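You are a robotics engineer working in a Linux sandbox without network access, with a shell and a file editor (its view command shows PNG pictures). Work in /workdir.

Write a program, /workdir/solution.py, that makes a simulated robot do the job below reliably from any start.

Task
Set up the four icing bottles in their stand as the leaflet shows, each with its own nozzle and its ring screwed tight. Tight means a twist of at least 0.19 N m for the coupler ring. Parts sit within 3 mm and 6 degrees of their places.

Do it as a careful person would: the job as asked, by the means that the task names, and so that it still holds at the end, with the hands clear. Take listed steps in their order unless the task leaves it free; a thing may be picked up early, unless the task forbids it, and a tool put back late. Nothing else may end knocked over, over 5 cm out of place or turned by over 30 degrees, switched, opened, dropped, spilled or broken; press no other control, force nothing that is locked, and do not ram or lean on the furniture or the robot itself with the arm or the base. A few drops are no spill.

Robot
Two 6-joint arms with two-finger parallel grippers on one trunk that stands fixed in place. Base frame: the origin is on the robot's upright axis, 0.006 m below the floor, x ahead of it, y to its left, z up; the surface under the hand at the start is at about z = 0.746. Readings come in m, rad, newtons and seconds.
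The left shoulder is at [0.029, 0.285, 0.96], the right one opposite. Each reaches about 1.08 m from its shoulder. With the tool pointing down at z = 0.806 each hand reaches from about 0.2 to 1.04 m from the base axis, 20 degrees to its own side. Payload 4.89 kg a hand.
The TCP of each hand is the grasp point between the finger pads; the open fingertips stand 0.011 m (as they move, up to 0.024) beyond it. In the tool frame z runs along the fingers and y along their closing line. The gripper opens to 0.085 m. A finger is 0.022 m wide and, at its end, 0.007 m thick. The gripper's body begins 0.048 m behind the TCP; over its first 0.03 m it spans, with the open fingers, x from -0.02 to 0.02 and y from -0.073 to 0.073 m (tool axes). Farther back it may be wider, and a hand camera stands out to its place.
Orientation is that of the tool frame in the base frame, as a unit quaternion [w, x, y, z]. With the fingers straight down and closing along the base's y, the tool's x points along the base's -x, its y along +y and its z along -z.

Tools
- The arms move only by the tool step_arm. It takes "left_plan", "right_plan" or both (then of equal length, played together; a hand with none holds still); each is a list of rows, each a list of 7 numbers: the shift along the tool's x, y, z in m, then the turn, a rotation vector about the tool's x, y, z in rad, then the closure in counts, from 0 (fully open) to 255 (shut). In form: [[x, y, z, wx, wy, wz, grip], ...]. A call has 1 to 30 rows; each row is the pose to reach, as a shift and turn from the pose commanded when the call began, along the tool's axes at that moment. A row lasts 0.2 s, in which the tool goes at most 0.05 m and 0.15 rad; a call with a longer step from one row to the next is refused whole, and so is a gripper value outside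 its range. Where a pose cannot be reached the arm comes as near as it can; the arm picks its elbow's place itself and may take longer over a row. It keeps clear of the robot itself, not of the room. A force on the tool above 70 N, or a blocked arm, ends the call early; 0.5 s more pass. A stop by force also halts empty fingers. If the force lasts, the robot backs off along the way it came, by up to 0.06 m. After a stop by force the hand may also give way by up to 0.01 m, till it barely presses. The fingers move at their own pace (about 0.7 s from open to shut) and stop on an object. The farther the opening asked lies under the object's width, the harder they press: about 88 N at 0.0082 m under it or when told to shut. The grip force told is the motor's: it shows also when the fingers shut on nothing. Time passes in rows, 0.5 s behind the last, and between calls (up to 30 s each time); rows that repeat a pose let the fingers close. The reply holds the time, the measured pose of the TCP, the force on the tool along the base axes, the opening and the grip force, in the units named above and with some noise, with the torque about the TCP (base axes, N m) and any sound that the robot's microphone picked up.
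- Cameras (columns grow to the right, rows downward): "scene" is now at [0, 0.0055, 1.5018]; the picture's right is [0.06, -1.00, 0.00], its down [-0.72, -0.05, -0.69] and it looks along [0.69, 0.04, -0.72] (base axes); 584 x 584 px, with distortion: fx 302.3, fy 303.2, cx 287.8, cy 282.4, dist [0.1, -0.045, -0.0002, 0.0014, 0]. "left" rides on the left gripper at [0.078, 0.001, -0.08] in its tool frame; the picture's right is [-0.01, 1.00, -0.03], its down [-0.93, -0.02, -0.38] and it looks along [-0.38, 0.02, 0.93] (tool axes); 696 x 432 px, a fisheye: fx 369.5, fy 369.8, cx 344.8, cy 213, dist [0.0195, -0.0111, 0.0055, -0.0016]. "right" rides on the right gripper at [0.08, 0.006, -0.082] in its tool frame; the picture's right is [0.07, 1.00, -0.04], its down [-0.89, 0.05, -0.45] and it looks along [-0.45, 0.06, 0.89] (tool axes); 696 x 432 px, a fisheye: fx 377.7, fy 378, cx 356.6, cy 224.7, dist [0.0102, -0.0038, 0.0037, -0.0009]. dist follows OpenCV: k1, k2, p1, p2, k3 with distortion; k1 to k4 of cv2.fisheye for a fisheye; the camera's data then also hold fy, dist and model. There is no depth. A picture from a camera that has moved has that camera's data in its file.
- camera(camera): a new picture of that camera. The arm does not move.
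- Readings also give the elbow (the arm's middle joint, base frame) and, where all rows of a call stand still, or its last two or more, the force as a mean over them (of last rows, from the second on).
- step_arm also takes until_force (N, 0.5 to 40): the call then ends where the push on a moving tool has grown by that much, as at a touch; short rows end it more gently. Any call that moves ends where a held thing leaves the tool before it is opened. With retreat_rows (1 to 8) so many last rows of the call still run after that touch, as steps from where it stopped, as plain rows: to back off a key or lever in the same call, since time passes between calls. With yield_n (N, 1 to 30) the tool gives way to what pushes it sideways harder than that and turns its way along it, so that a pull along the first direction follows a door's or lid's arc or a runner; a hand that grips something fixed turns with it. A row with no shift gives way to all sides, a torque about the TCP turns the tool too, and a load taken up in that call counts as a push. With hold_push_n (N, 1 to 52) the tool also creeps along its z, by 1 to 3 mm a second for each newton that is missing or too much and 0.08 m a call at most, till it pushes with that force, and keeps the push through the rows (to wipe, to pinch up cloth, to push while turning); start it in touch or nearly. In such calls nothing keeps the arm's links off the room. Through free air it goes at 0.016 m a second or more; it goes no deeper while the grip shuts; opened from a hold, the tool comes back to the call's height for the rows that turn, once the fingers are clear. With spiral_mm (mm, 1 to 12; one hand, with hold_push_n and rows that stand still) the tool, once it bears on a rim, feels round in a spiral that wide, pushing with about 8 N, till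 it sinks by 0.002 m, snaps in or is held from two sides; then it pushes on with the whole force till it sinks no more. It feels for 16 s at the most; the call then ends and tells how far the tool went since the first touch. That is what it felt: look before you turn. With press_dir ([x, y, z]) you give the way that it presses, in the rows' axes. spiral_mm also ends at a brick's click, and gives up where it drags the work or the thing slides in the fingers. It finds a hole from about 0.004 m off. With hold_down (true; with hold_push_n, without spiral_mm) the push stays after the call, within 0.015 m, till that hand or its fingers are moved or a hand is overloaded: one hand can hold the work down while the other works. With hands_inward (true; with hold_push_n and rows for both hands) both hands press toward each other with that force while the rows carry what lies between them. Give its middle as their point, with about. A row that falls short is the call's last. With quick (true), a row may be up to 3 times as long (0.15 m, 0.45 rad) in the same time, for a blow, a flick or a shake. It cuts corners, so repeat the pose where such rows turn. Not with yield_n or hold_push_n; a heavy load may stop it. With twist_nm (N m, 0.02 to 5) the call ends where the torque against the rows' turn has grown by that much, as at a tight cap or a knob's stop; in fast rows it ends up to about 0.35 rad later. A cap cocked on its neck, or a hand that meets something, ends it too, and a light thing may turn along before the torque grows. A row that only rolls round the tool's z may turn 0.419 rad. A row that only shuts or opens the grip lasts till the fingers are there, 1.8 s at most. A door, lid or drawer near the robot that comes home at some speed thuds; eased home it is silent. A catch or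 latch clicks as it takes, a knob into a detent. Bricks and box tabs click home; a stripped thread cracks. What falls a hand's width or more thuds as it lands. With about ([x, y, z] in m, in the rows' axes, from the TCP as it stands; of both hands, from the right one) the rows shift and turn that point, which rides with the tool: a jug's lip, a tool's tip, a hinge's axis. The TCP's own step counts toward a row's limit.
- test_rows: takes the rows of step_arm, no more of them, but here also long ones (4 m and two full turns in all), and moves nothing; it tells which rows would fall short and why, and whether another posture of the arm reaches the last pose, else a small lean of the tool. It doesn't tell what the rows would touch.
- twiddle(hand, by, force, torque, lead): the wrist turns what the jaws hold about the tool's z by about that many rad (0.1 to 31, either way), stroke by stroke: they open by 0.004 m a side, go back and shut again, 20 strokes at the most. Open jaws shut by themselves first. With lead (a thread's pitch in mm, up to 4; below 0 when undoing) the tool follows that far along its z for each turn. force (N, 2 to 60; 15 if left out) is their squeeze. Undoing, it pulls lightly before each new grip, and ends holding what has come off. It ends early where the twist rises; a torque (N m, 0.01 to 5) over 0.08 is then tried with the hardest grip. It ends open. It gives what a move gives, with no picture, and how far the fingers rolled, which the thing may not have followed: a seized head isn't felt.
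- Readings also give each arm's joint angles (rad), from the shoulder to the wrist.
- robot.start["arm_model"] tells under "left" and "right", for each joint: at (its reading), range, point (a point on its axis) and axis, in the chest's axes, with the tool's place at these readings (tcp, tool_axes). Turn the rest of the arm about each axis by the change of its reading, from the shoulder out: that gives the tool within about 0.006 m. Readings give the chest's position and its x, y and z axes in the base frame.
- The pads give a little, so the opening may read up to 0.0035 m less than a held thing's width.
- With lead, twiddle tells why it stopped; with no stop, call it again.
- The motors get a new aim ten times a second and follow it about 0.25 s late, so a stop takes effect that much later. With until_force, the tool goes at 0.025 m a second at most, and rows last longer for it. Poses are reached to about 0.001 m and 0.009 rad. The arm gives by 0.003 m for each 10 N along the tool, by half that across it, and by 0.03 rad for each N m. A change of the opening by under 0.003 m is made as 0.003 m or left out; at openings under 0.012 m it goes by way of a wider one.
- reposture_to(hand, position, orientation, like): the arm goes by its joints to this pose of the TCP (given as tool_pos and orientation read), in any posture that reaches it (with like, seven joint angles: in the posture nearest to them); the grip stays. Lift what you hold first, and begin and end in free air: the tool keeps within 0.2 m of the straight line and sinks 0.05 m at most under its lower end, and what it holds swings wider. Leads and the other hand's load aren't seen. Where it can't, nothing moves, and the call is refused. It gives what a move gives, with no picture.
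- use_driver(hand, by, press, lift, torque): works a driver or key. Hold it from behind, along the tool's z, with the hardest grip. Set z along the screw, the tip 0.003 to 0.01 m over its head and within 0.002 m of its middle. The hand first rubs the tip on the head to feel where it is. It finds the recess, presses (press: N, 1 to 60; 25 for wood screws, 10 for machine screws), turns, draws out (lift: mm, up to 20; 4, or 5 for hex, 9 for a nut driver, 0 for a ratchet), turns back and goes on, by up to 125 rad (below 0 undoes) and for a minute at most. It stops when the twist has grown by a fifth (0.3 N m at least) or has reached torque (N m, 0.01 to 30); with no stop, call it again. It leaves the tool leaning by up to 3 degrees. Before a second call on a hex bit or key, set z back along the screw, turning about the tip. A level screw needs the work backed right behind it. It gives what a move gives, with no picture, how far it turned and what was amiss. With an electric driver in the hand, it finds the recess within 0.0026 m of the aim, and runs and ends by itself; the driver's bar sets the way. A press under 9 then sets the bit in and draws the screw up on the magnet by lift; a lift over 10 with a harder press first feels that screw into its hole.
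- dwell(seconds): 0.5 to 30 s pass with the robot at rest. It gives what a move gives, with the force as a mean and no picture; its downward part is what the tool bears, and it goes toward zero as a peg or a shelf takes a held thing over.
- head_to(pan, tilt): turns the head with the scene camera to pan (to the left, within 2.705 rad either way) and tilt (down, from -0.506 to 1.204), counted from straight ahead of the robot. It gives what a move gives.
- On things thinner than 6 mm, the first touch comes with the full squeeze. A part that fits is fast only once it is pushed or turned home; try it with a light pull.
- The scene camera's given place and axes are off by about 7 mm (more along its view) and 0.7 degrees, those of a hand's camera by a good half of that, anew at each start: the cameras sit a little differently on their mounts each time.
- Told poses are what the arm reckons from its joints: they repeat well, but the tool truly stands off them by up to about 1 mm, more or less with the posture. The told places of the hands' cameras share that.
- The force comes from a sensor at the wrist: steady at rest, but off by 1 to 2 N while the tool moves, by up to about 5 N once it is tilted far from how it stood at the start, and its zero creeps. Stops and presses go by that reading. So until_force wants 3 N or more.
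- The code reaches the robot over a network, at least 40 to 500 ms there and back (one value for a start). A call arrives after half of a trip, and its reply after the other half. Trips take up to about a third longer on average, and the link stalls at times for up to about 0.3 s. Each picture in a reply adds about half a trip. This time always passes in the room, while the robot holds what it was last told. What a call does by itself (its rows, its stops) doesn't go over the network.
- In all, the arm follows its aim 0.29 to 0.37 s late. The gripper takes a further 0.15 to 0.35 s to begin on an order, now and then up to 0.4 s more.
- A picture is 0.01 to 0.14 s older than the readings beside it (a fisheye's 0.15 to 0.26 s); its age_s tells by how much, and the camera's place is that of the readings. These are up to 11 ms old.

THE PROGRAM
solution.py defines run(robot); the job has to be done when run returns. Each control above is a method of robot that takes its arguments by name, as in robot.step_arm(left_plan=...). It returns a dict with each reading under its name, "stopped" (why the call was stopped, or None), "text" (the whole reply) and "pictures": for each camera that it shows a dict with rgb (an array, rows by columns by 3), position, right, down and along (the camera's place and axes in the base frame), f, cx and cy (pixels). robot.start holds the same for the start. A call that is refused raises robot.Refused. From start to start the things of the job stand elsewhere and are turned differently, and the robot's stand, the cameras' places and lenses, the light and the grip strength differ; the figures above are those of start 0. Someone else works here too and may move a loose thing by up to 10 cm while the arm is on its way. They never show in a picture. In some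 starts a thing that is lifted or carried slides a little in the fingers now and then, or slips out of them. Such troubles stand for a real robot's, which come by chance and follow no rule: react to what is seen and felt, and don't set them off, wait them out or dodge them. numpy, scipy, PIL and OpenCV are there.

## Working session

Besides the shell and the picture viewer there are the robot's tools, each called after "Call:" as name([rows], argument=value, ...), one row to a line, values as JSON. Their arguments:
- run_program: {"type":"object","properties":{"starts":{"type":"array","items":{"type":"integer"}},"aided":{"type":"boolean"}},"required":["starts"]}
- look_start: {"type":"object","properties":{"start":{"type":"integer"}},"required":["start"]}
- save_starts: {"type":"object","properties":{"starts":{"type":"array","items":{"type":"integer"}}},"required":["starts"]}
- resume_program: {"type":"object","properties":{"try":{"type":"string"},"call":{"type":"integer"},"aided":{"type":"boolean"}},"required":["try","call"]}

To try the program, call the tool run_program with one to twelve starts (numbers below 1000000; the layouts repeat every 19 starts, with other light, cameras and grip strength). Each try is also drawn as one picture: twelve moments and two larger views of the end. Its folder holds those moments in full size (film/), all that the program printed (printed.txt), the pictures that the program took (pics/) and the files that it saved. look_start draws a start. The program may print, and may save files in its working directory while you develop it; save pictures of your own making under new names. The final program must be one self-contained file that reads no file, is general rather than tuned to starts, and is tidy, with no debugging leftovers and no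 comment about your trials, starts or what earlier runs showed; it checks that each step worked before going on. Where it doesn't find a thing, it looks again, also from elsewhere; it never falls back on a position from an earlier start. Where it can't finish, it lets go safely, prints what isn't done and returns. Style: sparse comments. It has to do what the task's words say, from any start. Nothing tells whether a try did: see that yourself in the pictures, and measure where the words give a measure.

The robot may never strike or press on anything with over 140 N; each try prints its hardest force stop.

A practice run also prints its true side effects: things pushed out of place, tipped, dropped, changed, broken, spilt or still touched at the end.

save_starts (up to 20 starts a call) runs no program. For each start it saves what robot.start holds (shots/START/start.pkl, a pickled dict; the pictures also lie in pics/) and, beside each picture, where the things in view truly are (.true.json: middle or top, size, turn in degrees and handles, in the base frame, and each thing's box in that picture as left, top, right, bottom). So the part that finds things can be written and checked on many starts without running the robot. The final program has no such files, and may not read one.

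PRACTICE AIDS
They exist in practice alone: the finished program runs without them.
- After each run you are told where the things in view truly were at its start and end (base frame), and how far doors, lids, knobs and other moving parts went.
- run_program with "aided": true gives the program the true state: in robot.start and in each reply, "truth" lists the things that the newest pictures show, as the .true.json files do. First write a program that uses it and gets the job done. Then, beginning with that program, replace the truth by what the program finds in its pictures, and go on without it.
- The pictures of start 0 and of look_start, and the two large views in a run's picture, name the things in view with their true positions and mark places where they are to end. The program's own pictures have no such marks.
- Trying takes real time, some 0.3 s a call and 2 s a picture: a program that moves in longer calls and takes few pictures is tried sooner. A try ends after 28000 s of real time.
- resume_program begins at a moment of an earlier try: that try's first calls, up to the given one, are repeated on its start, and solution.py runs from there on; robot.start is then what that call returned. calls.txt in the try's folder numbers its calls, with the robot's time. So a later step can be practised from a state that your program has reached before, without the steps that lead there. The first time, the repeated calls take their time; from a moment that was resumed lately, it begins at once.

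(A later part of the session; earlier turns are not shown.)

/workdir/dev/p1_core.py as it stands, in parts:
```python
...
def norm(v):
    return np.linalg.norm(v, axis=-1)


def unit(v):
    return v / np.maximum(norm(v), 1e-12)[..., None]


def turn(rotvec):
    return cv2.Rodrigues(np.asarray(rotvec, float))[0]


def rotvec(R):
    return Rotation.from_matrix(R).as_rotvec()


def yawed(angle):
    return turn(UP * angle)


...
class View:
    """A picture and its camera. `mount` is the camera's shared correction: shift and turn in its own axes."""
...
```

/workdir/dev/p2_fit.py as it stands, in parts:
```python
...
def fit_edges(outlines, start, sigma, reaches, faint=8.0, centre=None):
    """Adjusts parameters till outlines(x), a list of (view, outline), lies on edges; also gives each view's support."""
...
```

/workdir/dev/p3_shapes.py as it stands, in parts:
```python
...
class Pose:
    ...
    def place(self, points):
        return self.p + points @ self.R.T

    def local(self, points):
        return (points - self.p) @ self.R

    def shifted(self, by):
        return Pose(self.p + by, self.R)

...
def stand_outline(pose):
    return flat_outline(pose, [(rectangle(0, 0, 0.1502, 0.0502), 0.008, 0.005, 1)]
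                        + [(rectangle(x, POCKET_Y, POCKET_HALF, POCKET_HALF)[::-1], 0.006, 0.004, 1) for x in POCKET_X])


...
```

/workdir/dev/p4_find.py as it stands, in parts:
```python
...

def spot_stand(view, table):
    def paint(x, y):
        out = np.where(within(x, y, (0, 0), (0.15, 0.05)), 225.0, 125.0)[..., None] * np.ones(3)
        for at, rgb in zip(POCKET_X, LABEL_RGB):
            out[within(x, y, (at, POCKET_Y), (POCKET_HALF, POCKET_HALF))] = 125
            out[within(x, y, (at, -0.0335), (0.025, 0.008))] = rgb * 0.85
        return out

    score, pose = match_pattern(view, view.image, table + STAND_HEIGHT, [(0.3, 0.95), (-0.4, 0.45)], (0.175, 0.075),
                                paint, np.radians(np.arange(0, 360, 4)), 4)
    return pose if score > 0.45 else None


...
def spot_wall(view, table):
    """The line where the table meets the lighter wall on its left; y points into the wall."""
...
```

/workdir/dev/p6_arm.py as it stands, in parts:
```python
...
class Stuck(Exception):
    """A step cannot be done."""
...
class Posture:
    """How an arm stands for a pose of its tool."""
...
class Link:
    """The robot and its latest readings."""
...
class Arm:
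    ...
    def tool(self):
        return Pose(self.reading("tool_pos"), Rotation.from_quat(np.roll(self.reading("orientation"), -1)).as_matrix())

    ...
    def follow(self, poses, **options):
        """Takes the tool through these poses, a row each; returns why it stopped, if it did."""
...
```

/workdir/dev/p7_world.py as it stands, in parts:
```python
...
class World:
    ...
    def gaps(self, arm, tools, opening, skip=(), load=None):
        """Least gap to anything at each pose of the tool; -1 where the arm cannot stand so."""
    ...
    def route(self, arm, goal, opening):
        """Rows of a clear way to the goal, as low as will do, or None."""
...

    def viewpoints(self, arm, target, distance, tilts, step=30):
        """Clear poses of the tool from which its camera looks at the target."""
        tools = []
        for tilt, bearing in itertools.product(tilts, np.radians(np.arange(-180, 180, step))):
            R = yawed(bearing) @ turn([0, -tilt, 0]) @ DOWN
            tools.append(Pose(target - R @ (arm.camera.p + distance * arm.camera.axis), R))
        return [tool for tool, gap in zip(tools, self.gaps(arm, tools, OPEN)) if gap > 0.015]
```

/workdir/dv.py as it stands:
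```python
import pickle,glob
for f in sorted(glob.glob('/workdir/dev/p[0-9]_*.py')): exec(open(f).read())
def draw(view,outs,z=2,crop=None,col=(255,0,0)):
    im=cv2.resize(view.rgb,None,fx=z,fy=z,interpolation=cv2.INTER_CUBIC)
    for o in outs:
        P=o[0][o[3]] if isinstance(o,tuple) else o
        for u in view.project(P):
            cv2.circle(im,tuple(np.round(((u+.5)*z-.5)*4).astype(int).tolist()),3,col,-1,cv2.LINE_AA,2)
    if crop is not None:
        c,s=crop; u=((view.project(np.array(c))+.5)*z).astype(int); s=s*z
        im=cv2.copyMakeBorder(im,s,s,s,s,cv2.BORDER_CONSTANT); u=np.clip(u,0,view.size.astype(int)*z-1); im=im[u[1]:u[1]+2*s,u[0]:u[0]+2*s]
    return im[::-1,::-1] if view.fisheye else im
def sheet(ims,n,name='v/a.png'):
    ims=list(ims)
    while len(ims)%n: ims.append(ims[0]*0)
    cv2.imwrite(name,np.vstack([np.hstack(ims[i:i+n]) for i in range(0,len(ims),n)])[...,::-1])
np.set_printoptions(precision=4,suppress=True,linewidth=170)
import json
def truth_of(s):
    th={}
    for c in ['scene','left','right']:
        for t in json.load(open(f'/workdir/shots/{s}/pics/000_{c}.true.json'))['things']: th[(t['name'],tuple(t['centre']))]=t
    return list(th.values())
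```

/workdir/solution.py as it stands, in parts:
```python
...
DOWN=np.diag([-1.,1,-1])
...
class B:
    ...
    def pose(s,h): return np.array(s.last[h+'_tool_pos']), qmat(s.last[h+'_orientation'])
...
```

View /workdir/start0/pics/000_scene.png

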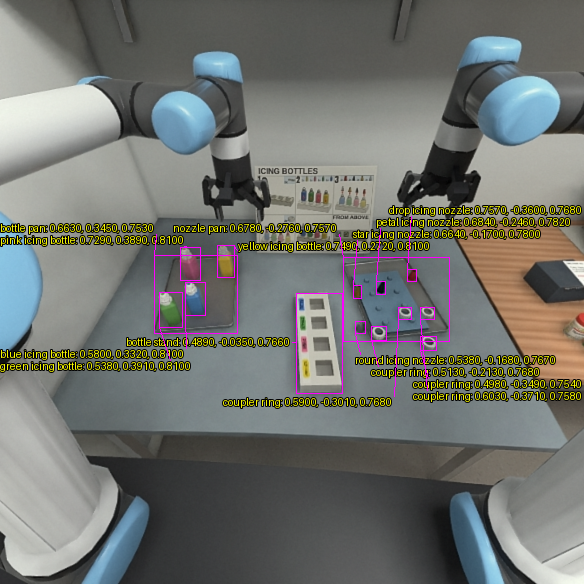

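```bash
cd /workdir && cat > t3.py <<'E'
from dv import *
for s in range(19):
    T=truth_of(s); N={t['name']:t for t in T}
    v=View(pickle.load(open(f'shots/{s}/start.pkl','rb'))['pictures']['scene'],np.zeros(6))
    st=pickle.load(open(f'shots/{s}/start.pkl','rb'))
    p=N.get('nozzle pan'); 
    P=Pose(p['centre'],yawed(np.radians(p['yaw'])))
    q=np.array([P.local(np.array(t['centre'])) for t in T if 'nozzle' in t['name'] and 'pan' not in t['name'] or 'ring' in t['name']])
    b=np.array([t['centre'] for t in T if 'icing bottle' in t['name']])
    w=spot_wall(v,TABLE_GUESS)
    print(s,len(q),'pan',p['centre'][:2],p['yaw'],'lo',q.min(0)[:2].round(2),'hi',q.max(0)[:2].round(2),'bott',len(b),b.min(0)[:2].round(2),b.max(0)[:2].round(2),'stand',N['bottle stand']['centre'][:2],N['bottle stand']['yaw'],'wall',w.p[1].round(2),'L',st['left_tool_pos'][:2],'R',st['right_tool_pos'][:2])
E
python3 t3.py
```

```text
0 8 pan [0.678, -0.276] -79.0 lo [-0.13 -0.19] hi [0.1  0.06] bott 4 [0.54 0.27] [0.75 0.39] stand [0.489, -0.035] -175.0 wall 0.63 L [0.5984, 0.1593] R [0.606, -0.2646]
1 8 pan [0.836, -0.139] -81.0 lo [-0.15 -0.21] hi [0.1  0.14] bott 4 [0.48 0.33] [0.73 0.48] stand [0.673, 0.167] 139.0 wall 0.8 L [0.5881, 0.2555] R [0.6285, -0.2814]
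2 8 pan [0.687, -0.354] -92.0 lo [-0.09 -0.21] hi [0.11 0.11] bott 4 [0.56 0.21] [0.88 0.35] stand [0.575, -0.025] -70.0 wall 0.57 L [0.5548, 0.0815] R [0.5753, -0.4268]
3 8 pan [0.687, -0.256] -100.0 lo [-0.14 -0.2 ] hi [0.08 0.12] bott 4 [0.65 0.39] [0.83 0.51] stand [0.5, 0.084] 87.0 wall 0.66 L [0.5822, 0.1718] R [0.5085, -0.2356]
4 8 pan [0.832, -0.129] -62.0 lo [-0.12 -0.2 ] hi [0.11 0.08] bott 4 [0.52 0.39] [0.84 0.58] stand [0.662, 0.19] 6.0 wall 0.73 L [0.6439, 0.3603] R [0.5346, -0.168]
5 8 pan [0.648, -0.239] -73.0 lo [-0.09 -0.21] hi [0.1  0.12] bott 4 [0.54 0.38] [0.7  0.46] stand [0.519, 0.07] -67.0 wall 0.67 L [0.6058, 0.1383] R [0.676, -0.3408]
6 8 pan [0.673, -0.382] -100.0 lo [-0.08 -0.21] hi [0.09 0.11] bott 4 [0.51 0.21] [0.84 0.37] stand [0.634, -0.04] -54.0 wall 0.53 L [0.5356, 0.1658] R [0.6887, -0.3704]
7 8 pan [0.661, -0.261] -96.0 lo [-0.16 -0.2 ] hi [0.09 0.13] bott 4 [0.44 0.3 ] [0.85 0.48] stand [0.619, 0.081] 8.0 wall 0.68 L [0.6311, 0.1865] R [0.6178, -0.3214]
8 8 pan [0.778, -0.249] -77.0 lo [-0.15 -0.19] hi [0.08 0.07] bott 4 [0.48 0.28] [0.81 0.41] stand [0.575, 0.07] -69.0 wall 0.7 L [0.5335, 0.1714] R [0.6005, -0.3315]
9 8 pan [0.631, -0.401] -97.0 lo [-0.14 -0.19] hi [0.1  0.12] bott 4 [0.52 0.22] [0.87 0.35] stand [0.626, -0.1] 32.0 wall 0.54 L [0.597, 0.0876] R [0.4817, -0.412]
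10 8 pan [0.81, -0.237] -93.0 lo [-0.1  -0.16] hi [0.09 0.11] bott 4 [0.54 0.3 ] [0.87 0.5 ] stand [0.687, 0.107] -9.0 wall 0.7 L [0.512, 0.2273] R [0.5657, -0.2791]
11 8 pan [0.704, -0.37] -96.0 lo [-0.15 -0.22] hi [0.09 0.13] bott 4 [0.53 0.19] [0.74 0.29] stand [0.594, -0.031] 143.0 wall 0.54 L [0.555, 0.0789] R [0.5095, -0.315]
12 8 pan [0.745, -0.27] -95.0 lo [-0.11 -0.2 ] hi [0.09 0.13] bott 4 [0.53 0.3 ] [0.86 0.42] stand [0.651, 0.037] 23.0 wall 0.66 L [0.548, 0.118] R [0.653, -0.4396]
13 8 pan [0.713, -0.295] -82.0 lo [-0.09 -0.19] hi [0.09 0.13] bott 4 [0.62 0.27] [0.77 0.4 ] stand [0.558, 0.072] 2.0 wall 0.61 L [0.5424, 0.1414] R [0.5475, -0.2697]
14 8 pan [0.74, -0.317] -84.0 lo [-0.13 -0.2 ] hi [0.09 0.14] bott 4 [0.6  0.24] [0.81 0.43] stand [0.681, -0.008] -5.0 wall 0.59 L [0.5466, 0.1232] R [0.5222, -0.3644]
15 8 pan [0.821, -0.238] -87.0 lo [-0.15 -0.21] hi [0.1  0.14] bott 4 [0.64 0.34] [0.84 0.47] stand [0.724, 0.056] -177.0 wall 0.7 L [0.612, 0.1978] R [0.5787, -0.2578]
16 8 pan [0.712, -0.33] -82.0 lo [-0.09 -0.22] hi [0.1  0.13] bott 4 [0.61 0.26] [0.77 0.42] stand [0.575, -0.053] 29.0 wall 0.56 L [0.5501, 0.1076] R [0.5782, -0.4165]
17 8 pan [0.667, -0.218] -85.0 lo [-0.13 -0.17] hi [0.1  0.13] bott 4 [0.33 0.33] [0.74 0.49] stand [0.51, 0.167] 9.0 wall 0.74 L [0.59, 0.2355] R [0.6288, -0.1909]
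18 8 pan [0.777, -0.247] -85.0 lo [-0.11 -0.21] hi [0.1  0.14] bott 4 [0.5  0.31] [0.87 0.45] stand [0.695, 0.076] 170.0 wall 0.64 L [0.5466, 0.1244] R [0.6013, -0.3008]
```

```bash
cd /workdir && python3 - <<'E'
import re
p='dev/p4_find.py'; s=open(p).read()
s=s.replace('''def spot_stand(view, table):''','''def around(pose, reach):
    return pose.p[:2, None] + vec(-reach, reach)


def spot_stand(view, table, area=((0.3, 0.95), (-0.4, 0.45))):''')
s=s.replace('''table + STAND_HEIGHT, [(0.3, 0.95), (-0.4, 0.45)], (0.175, 0.075),
                                paint,''','''table + STAND_HEIGHT, area, (0.175, 0.075),
                                paint,''')
open(p,'w').write(s)
p='dev/p7_world.py'; s=open(p).read()
s=s[:s.index('    def viewpoints')]+'''    def viewpoints(self, arm, target, distance, tilts):
        """Clear poses of the tool from which its camera looks at the target, from as near the distance as may be."""
        turns = [yawed(bearing) @ turn([0, -tilt, 0]) @ DOWN
                 for tilt in tilts for bearing in np.radians(np.arange(-180, 180, 30))]
        found = []
        for more in (0, 0.03, 0.07):
            tools = [Pose(target - R @ (arm.camera.p + (distance + more) * arm.camera.axis), R) for R in turns]
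            clear = self.gaps(arm, tools, OPEN) > 0.015
            found += [tool for tool, ok in zip(tools, clear) if ok and Posture(arm, tool).strain < 1]
            turns = [R for R, ok in zip(turns, clear) if not ok]
        return found

    def coverage(self, arm, points, wanted, distance):
        """Poses of the tool that between them show each point from so many clearly different sides."""
        targets = [points.mean(0)]
        while norm(points[:, None] - targets).min(1).max() > 0.11:
            far = points[norm(points[:, None] - targets).min(1).argmax()]
            targets.append(far + 0.05 * unit(targets[0] - far))
        tools = [tool for target in targets for tool in self.viewpoints(arm, target, distance, (-0.1, 0.25))]
        if not tools:
            return []
        cameras = [tool @ arm.camera for tool in tools]
        x, y, z = np.moveaxis([camera.local(points) for camera in cameras], -1, 0)
        lines = np.array([camera.p - points for camera in cameras])
        worth = (np.abs(x) < z) * (y > -0.55 * z) * (y < 0.25 * z) * np.clip(2.2 - norm(lines) / distance, 0, 1)
        need, novelty, chosen = np.full(len(points), float(wanted)), np.ones(worth.shape), []
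        while len(chosen) < 12:
            gain = np.minimum(worth * novelty, need)
            best = (gain * (0.3 + need / wanted)).sum(1).argmax()
            if chosen and gain[best].mean() < 0.12:
                break
            need -= gain[best]
            apart = np.clip(norm(unit(lines) - unit(lines[best])) / 0.5, 0, 1)
            novelty = np.minimum(novelty, np.where(worth[best] > 0, apart, 1))
            chosen.append(tools[best])
        return chosen
'''
open(p,'w').write(s)
E
cat > dev/p8_job.py <<'E'


# The job

def grid(pose, xs, ys, step=0.03):
    return pose.place(vec(*itertools.product(np.arange(xs[0], xs[1] + step / 2, step),
                                             np.arange(ys[0], ys[1] + step / 2, step), [0])))


def fit_stand(views, guess, mount=None, reaches=(12, 12, 8, 5, 3, 2, 2)):
    """The stand's pose and the least share of its outline found in a view; also corrects a camera's mount."""
    def outlines(x):
        if mount is not None:
            mount[:] = x[4:]
        outline = stand_outline(Pose(x[:3], yawed(x[3])))
        return [(view, outline) for view in views]

    start, sigma = [*guess.p, guess.yaw], [0.01, 0.01, 0.01, 0.03]
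    if mount is not None:
        start, sigma = start + [0] * 6, sigma + [0.003] * 3 + [0.007] * 3
    x, support = fit_edges(outlines, start, sigma, reaches)
    return Pose(x[:3], yawed(x[3])), (support[:, 0] / np.maximum(support[:, 1], 40)).min()


class Job:
    def __init__(self, robot):
        self.link = Link(robot)
        self.left, self.right = self.arms = [Arm(self.link, side) for side in ("left", "right")]
        self.world = World(self.arms)
        self.scene_mount = np.zeros(6)

    def other(self, arm):
        return self.left if arm is self.right else self.right

    def go(self, arm, goal):
        rows = self.world.route(arm, goal, max(arm.asked, arm.opening))
        if rows is None:
            raise Stuck(f"the {arm.side} hand has no clear way")
        stopped = arm.follow(rows)
        if stopped:
            raise Stuck(f"the {arm.side} hand was stopped: {stopped}")

    def park(self, arm):
        world = self.world
        y = min(0.45, world.wall.place(vec(-0.25, -0.27, 0))[1]) if arm is self.left else -0.55
        rest = Pose([0.42, y, world.table + 0.27], DOWN)
        if norm(arm.tool.p - rest.p) > 0.02:
            self.go(arm, rest)

    def tour(self, arm, tools):
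        """Pictures from these poses, nearest first."""
        def way(tool):
            return norm(tool.p - arm.tool.p) / 0.3 + norm(Posture(arm, tool).angles - Posture(arm, arm.tool).angles)

        views, tools = [], list(tools)
        while tools:
            tools.sort(key=way)
            rows = self.world.route(arm, tools.pop(0), OPEN)
            if rows is not None and not arm.follow(rows + rows[-1:]):
                views.append(arm.picture())
        return views

    def look_around(self):
        world, picture = self.world, self.link.state["pictures"]["scene"]
        self.scene = View(picture, self.scene_mount)
        self.read_scene()
        world.stand = spot_stand(self.scene, world.table)

    def read_scene(self):
        world = self.world
        world.wall, world.leaflet, world.pan = (spot(self.scene, world.table) for spot in (spot_wall, spot_leaflet, spot_pan))

    def calibrate(self, arm):
        """Finds the stand and how the hand's camera sits, from pictures taken with the hand turned many ways."""
        world = self.world
        self.park(self.other(arm))
        for _ in range(3):
            tools = world.viewpoints(arm, world.stand.p, 0.26, (-0.3, 0, 0.3))
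            chosen = [min(tools, key=lambda tool: norm(rotvec(tool.R.T @ DOWN)))]
            while len(chosen) < 5:
                chosen.append(max(tools, key=lambda tool: min(norm(rotvec(tool.R.T @ c.R) * (2, 2, 1)) for c in chosen)))
            arm.mount[:] = 0
            views = self.tour(arm, chosen)
            world.stand = spot_stand(views[-1], world.table, around(world.stand, 0.15)) or world.stand
            stand, support = fit_stand(views, fit_stand(views[-1:], world.stand)[0], arm.mount)
            print(arm.side, len(views), stand.p, np.degrees(stand.yaw), support, arm.mount)
            if support > 0.6 and len(views) > 3:
                world.stand, world.table = stand, stand.p[2] - STAND_HEIGHT
                return
        raise Stuck("the stand cannot be measured")

    def correct_scene(self):
        def outlines(x):
            self.scene_mount[:] = x
            return [(self.scene, stand_outline(self.world.stand))]

        x, support = fit_edges(outlines, np.zeros(6), [0.006, 0.006, 0.01] + [0.012] * 3, (10, 8, 6, 4, 3, 2, 2))
        print("scene", x, support)
        self.read_scene()

    def run(self):
        world = self.world
        self.look_around()
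        self.link.robot.tag("calL")
        self.calibrate(self.left)
        self.correct_scene()
        self.link.robot.tag("bottles")
        area = grid(world.wall.shifted(0.06 * UP), (-0.36, 0.21), (-0.48, -0.12))
        self.tour(self.left, world.coverage(self.left, area, 2.5, 0.3))
        self.link.robot.tag("calR")
        self.calibrate(self.right)
        self.link.robot.tag("pan")
        self.tour(self.right, world.coverage(self.right, grid(world.pan, (-0.17, 0.13), (-0.23, 0.16)), 4, 0.26))
        self.link.robot.keep(dict(mounts={a.side: a.mount for a in self.arms}, stand=(world.stand.p, world.stand.R), pan=(world.pan.p, world.pan.R),
             wall=(world.wall.p, world.wall.R), leaflet=(world.leaflet.p, world.leaflet.R), scene_mount=self.scene_mount))


def run(robot):
    Job(robot).run()
E
cat > dev/z_rec.py <<'E'


# ---- dev-only recorder
import pickle, time, traceback
class Rec:
    def __init__(s, robot):
        s.r = robot; s.start = robot.start; s.Refused = robot.Refused; s.log = []; s.t = ''; s.kept = {}
    def tag(s, t): s.t = t
    def keep(s, d): s.kept.update(d)
    def __getattr__(s, name):
        def f(**kw):
            r = getattr(s.r, name)(**kw)
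            q = dict(r)
            if 'pictures' in q:
                q['pictures'] = {k: dict(v, rgb=cv2.imencode('.png', v['rgb'])[1]) for k, v in q['pictures'].items()}
            s.log.append((name, kw, q, s.t))
            return r
        return f
_run = run
def run(robot):
    np.set_printoptions(precision=4, suppress=True, linewidth=170)
    rec = Rec(robot); t0 = time.time()
    try:
        _run(rec)
    except Exception:
        traceback.print_exc(); print(traceback.format_exc())
    finally:
        pickle.dump(dict(start=robot.start, log=rec.log, kept=rec.kept), open('rec.pkl', 'wb'))
        print('cpu %.0f wall %.0f calls %d' % (time.process_time(), time.time() - t0, len(rec.log)))
E
cat > build.sh <<'E'
#!/bin/sh
cd /workdir
cat dev/p[0-9]*_*.py > solution.py
[ "$1" = final ] || cat dev/z_rec.py >> solution.py
python3 -m py_compile solution.py && wc -l solution.py
E
chmod +x build.sh; ./build.sh
cat > fake.py <<'E'
# kinematic stand-in for the robot, to test planning without the simulator
from dv import *
class Fake:
    class Refused(Exception): pass
    def __init__(s,n):
        s.start=pickle.load(open(f'shots/{n}/start.pkl','rb')); s.st=dict(s.start); s.rows=0
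    def tag(s,t): pass
    def keep(s,d): pass
    def step_arm(s,**kw):
        for h in ('left','right'):
            if h+'_plan' in kw:
                rows=np.array(kw[h+'_plan']); s.rows+=len(rows)+3
                prev=np.zeros(7)
                for r in rows:
                    assert norm(r[:3]-prev[:3])<=0.05 and norm(rotvec(turn(prev[3:6]).T@turn(r[3:6])))<=0.15,(r,prev)
                    prev=r
                P=Pose(s.st[h+'_tool_pos'],Rotation.from_quat(np.roll(s.st[h+'_orientation'],-1)).as_matrix())@Pose(r[:3],turn(r[3:6]))
                s.st[h+'_tool_pos']=P.p; s.st[h+'_orientation']=np.roll(Rotation.from_matrix(P.R).as_quat(),1)
        return dict(s.st,stopped=None)
    def camera(s,camera): return dict(pictures=s.start['pictures'])
if __name__=='__main__':
  import time
  for n in range(19):
    f=Fake(n); j=Job(f); w=j.world; t0=time.time()
    j.look_around(); out=[]
    for arm in j.arms:
        j.park(j.other(arm))
        tools = w.viewpoints(arm, w.stand.p, 0.26, (-0.3, 0, 0.3))
        chosen = [min(tools, key=lambda tool: norm(rotvec(tool.R.T @ DOWN)))]
        while len(chosen) < 5:
            chosen.append(max(tools, key=lambda tool: min(norm(rotvec(tool.R.T @ c.R) * (2, 2, 1)) for c in chosen)))
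        out+=[len(tools),len(j.tour(arm,chosen))]
        area=(grid(w.wall.shifted(0.06 * UP), (-0.36, 0.21), (-0.48, -0.12)),2.5,.3) if arm is j.left else (grid(w.pan, (-0.17, 0.13), (-0.23, 0.16)), 4, 0.26)
        c=w.coverage(arm,*area); out+=[len(c),len(j.tour(arm,c))]
    print(n,out,f.rows*.2,round(time.time()-t0,1))
E
python3 fake.py
```

```text
912 solution.py
0 [33, 5, 7, 7, 33, 5, 8, 8] 107.2 2.4
1 [33, 5, 7, 7, 23, 5, 8, 8] 99.4 2.2
2 [33, 5, 7, 7, 33, 5, 7, 7] 101.80000000000001 2.2
3 [33, 5, 6, 6, 34, 5, 8, 8] 109.80000000000001 2.2
4 [33, 5, 6, 6, 18, 5, 8, 8] 101.2 2.3
5 [33, 5, 7, 7, 33, 5, 9, 9] 102.80000000000001 2.1
6 [33, 5, 6, 6, 33, 5, 9, 9] 113.0 2.1
7 [33, 5, 6, 6, 32, 5, 9, 9] 108.60000000000001 2.3
8 [33, 5, 6, 6, 33, 5, 9, 9] 100.2 2.2
9 [29, 5, 7, 7, 35, 5, 8, 8] 103.80000000000001 2.1
10 [36, 5, 7, 7, 26, 5, 8, 8] 96.0 2.1
11 [33, 5, 7, 7, 33, 5, 8, 8] 117.2 2.6
12 [33, 5, 6, 6, 32, 5, 9, 9] 94.4 2.1
13 [33, 5, 7, 7, 32, 5, 8, 8] 102.80000000000001 2.1
14 [33, 5, 6, 6, 33, 5, 8, 8] 99.2 2.1
15 [34, 5, 7, 7, 27, 5, 8, 8] 100.80000000000001 2.4
16 [33, 5, 6, 6, 33, 5, 8, 8] 97.60000000000001 2.1
17 [34, 5, 5, 5, 32, 5, 9, 9] 106.2 2.3
18 [34, 5, 6, 6, 29, 5, 7, 7] 96.0 2.1
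```

Call:
run_program(starts=[2,4], aided=true)

```text
start 2: the program ran to its end; ended at 128 s after 50 calls; force stops 0; side effects: none; picture: runs/008_start2/film.png
truly, at the start (base frame, m): bottle stand middle [0.575, -0.025, 0.755], turned -70.0 degrees; blue icing bottle middle [0.727, 0.238, 0.799], turned 169.0 degrees; green icing bottle middle [0.561, 0.213, 0.795], turned -118.0 degrees; pink icing bottle middle [0.883, 0.348, 0.799], turned -56.0 degrees; yellow icing bottle middle [0.846, 0.213, 0.799], turned 127.0 degrees; round icing nozzle middle [0.797, -0.429, 0.747], turned 142.0 degrees; star icing nozzle middle [0.639, -0.447, 0.753], turned 1.0 degrees; petal icing nozzle middle [0.722, -0.435, 0.753], turned -12.0 degrees; drop icing nozzle middle [0.796, -0.355, 0.757], turned 98.0 degrees; coupler ring middle [0.559, -0.457, 0.755], turned -169.0 degrees; coupler ring middle [0.54, -0.326, 0.757], turned 3.0 degrees; coupler ring middle [0.542, -0.261, 0.757], turned 82.0 degrees; coupler ring middle [0.474, -0.335, 0.743], turned -164.0 degrees; nozzle pan middle [0.687, -0.354, 0.747], turned -92.0 degrees
truly, at the end (base frame, m): bottle stand middle [0.575, -0.025, 0.755], turned -70.0 degrees; blue icing bottle middle [0.727, 0.238, 0.799], turned 169.0 degrees; green icing bottle middle [0.561, 0.213, 0.795], turned -118.0 degrees; pink icing bottle middle [0.883, 0.348, 0.799], turned -56.0 degrees; yellow icing bottle middle [0.846, 0.213, 0.799], turned 127.0 degrees; round icing nozzle middle [0.797, -0.429, 0.747], turned 142.0 degrees; star icing nozzle middle [0.639, -0.447, 0.753], turned 1.0 degrees; petal icing nozzle middle [0.722, -0.435, 0.753], turned -12.0 degrees; drop icing nozzle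 middle [0.796, -0.355, 0.757], turned 98.0 degrees; coupler ring middle [0.559, -0.457, 0.755], turned -169.0 degrees; coupler ring middle [0.54, -0.326, 0.757], turned 3.0 degrees; coupler ring middle [0.542, -0.261, 0.757], turned 82.0 degrees; coupler ring middle [0.474, -0.335, 0.743], turned -164.0 degrees; nozzle pan middle [0.687, -0.354, 0.747], turned -92.0 degrees; leaflet middle [1.027, -0.073, 0.868], turned -97.0 degrees
left 5 [ 0.5756 -0.0252  0.7754] -70.24353506149372 0.9434782608695652 [-0.0027  0.0068  0.0009  0.005  -0.0035  0.0047]
scene [ 0.0004  0.0005 -0.0013 -0.0068  0.008   0.0044] [[230 230]]
right 5 [ 0.5746 -0.0251  0.7754] -69.81806592489632 0.995049504950495 [ 0.0029  0.0046 -0.008   0.003   0.0019  0.0033]
cpu 4 wall 83 calls 50

start 4: the program ran to its end; ended at 113 s after 52 calls; force stops 0; side effects: none; picture: runs/008_start4/film.png
truly, at the start (base frame, m): bottle stand middle [0.662, 0.19, 0.761], turned 6.0 degrees; blue icing bottle middle [0.624, 0.428, 0.805], turned 100.0 degrees; green icing bottle middle [0.525, 0.39, 0.801], turned 7.0 degrees; pink icing bottle middle [0.845, 0.495, 0.805], turned 141.0 degrees; yellow icing bottle middle [0.777, 0.583, 0.805], turned 102.0 degrees; round icing nozzle middle [0.947, -0.171, 0.758], turned 29.0 degrees; star icing nozzle middle [0.737, -0.052, 0.775], turned -4.0 degrees; petal icing nozzle middle [0.856, -0.246, 0.777], turned 176.0 degrees; drop icing nozzle middle [0.878, -0.137, 0.773], turned 120.0 degrees; coupler ring middle [0.627, -0.101, 0.756], turned 8.0 degrees; coupler ring middle [0.785, -0.144, 0.763], turned -51.0 degrees; coupler ring middle [0.703, -0.13, 0.763], turned -137.0 degrees; coupler ring middle [0.661, -0.227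, 0.749], turned -35.0 degrees; nozzle pan middle [0.832, -0.129, 0.753], turned -62.0 degrees; bottle pan middle [0.724, 0.511, 0.748], turned -73.0 degrees
truly, at the end (base frame, m): bottle stand middle [0.662, 0.19, 0.761], turned 6.0 degrees; blue icing bottle middle [0.624, 0.428, 0.805], turned 100.0 degrees; green icing bottle middle [0.525, 0.39, 0.801], turned 7.0 degrees; pink icing bottle middle [0.845, 0.495, 0.805], turned 141.0 degrees; yellow icing bottle middle [0.777, 0.583, 0.805], turned 102.0 degrees; round icing nozzle middle [0.947, -0.171, 0.758], turned 29.0 degrees; star icing nozzle middle [0.737, -0.052, 0.775], turned -4.0 degrees; petal icing nozzle middle [0.856, -0.246, 0.777], turned 176.0 degrees; drop icing nozzle middle [0.878, -0.137, 0.773], turned 120.0 degrees; coupler ring middle [0.627, -0.101, 0.756], turned 8.0 degrees; coupler ring middle [0.785, -0.144, 0.763], turned -51.0 degrees; coupler ring middle [0.703, -0.13, 0.763], turned -137.0 degrees; coupler ring middle [0.661, -0.227, 0.749], turned -35.0 degrees; nozzle pan middle [0.832, -0.129, 0.753], turned -62.0 degrees; bottle pan middle [0.724, 0.511, 0.748], turned -73.0 degrees; leaflet middle [1.084, 0.177, 0.874], turned -78.0 degrees
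left 5 [0.6622 0.189  0.781 ] 6.666671246970997 0.9950980392156863 [-0.0012  0.0011  0.0034  0.0089  0.0131  0.0019]
scene [-0.0009  0.0045 -0.0001 -0.0165 -0.0103 -0.0039] [[228 230]]
right 5 [0.6621 0.1892 0.7805] 6.601940632453831 0.9956521739130435 [-0.0015  0.0011  0.0012 -0.0014  0.002   0.0068]
cpu 4 wall 76 calls 52
```

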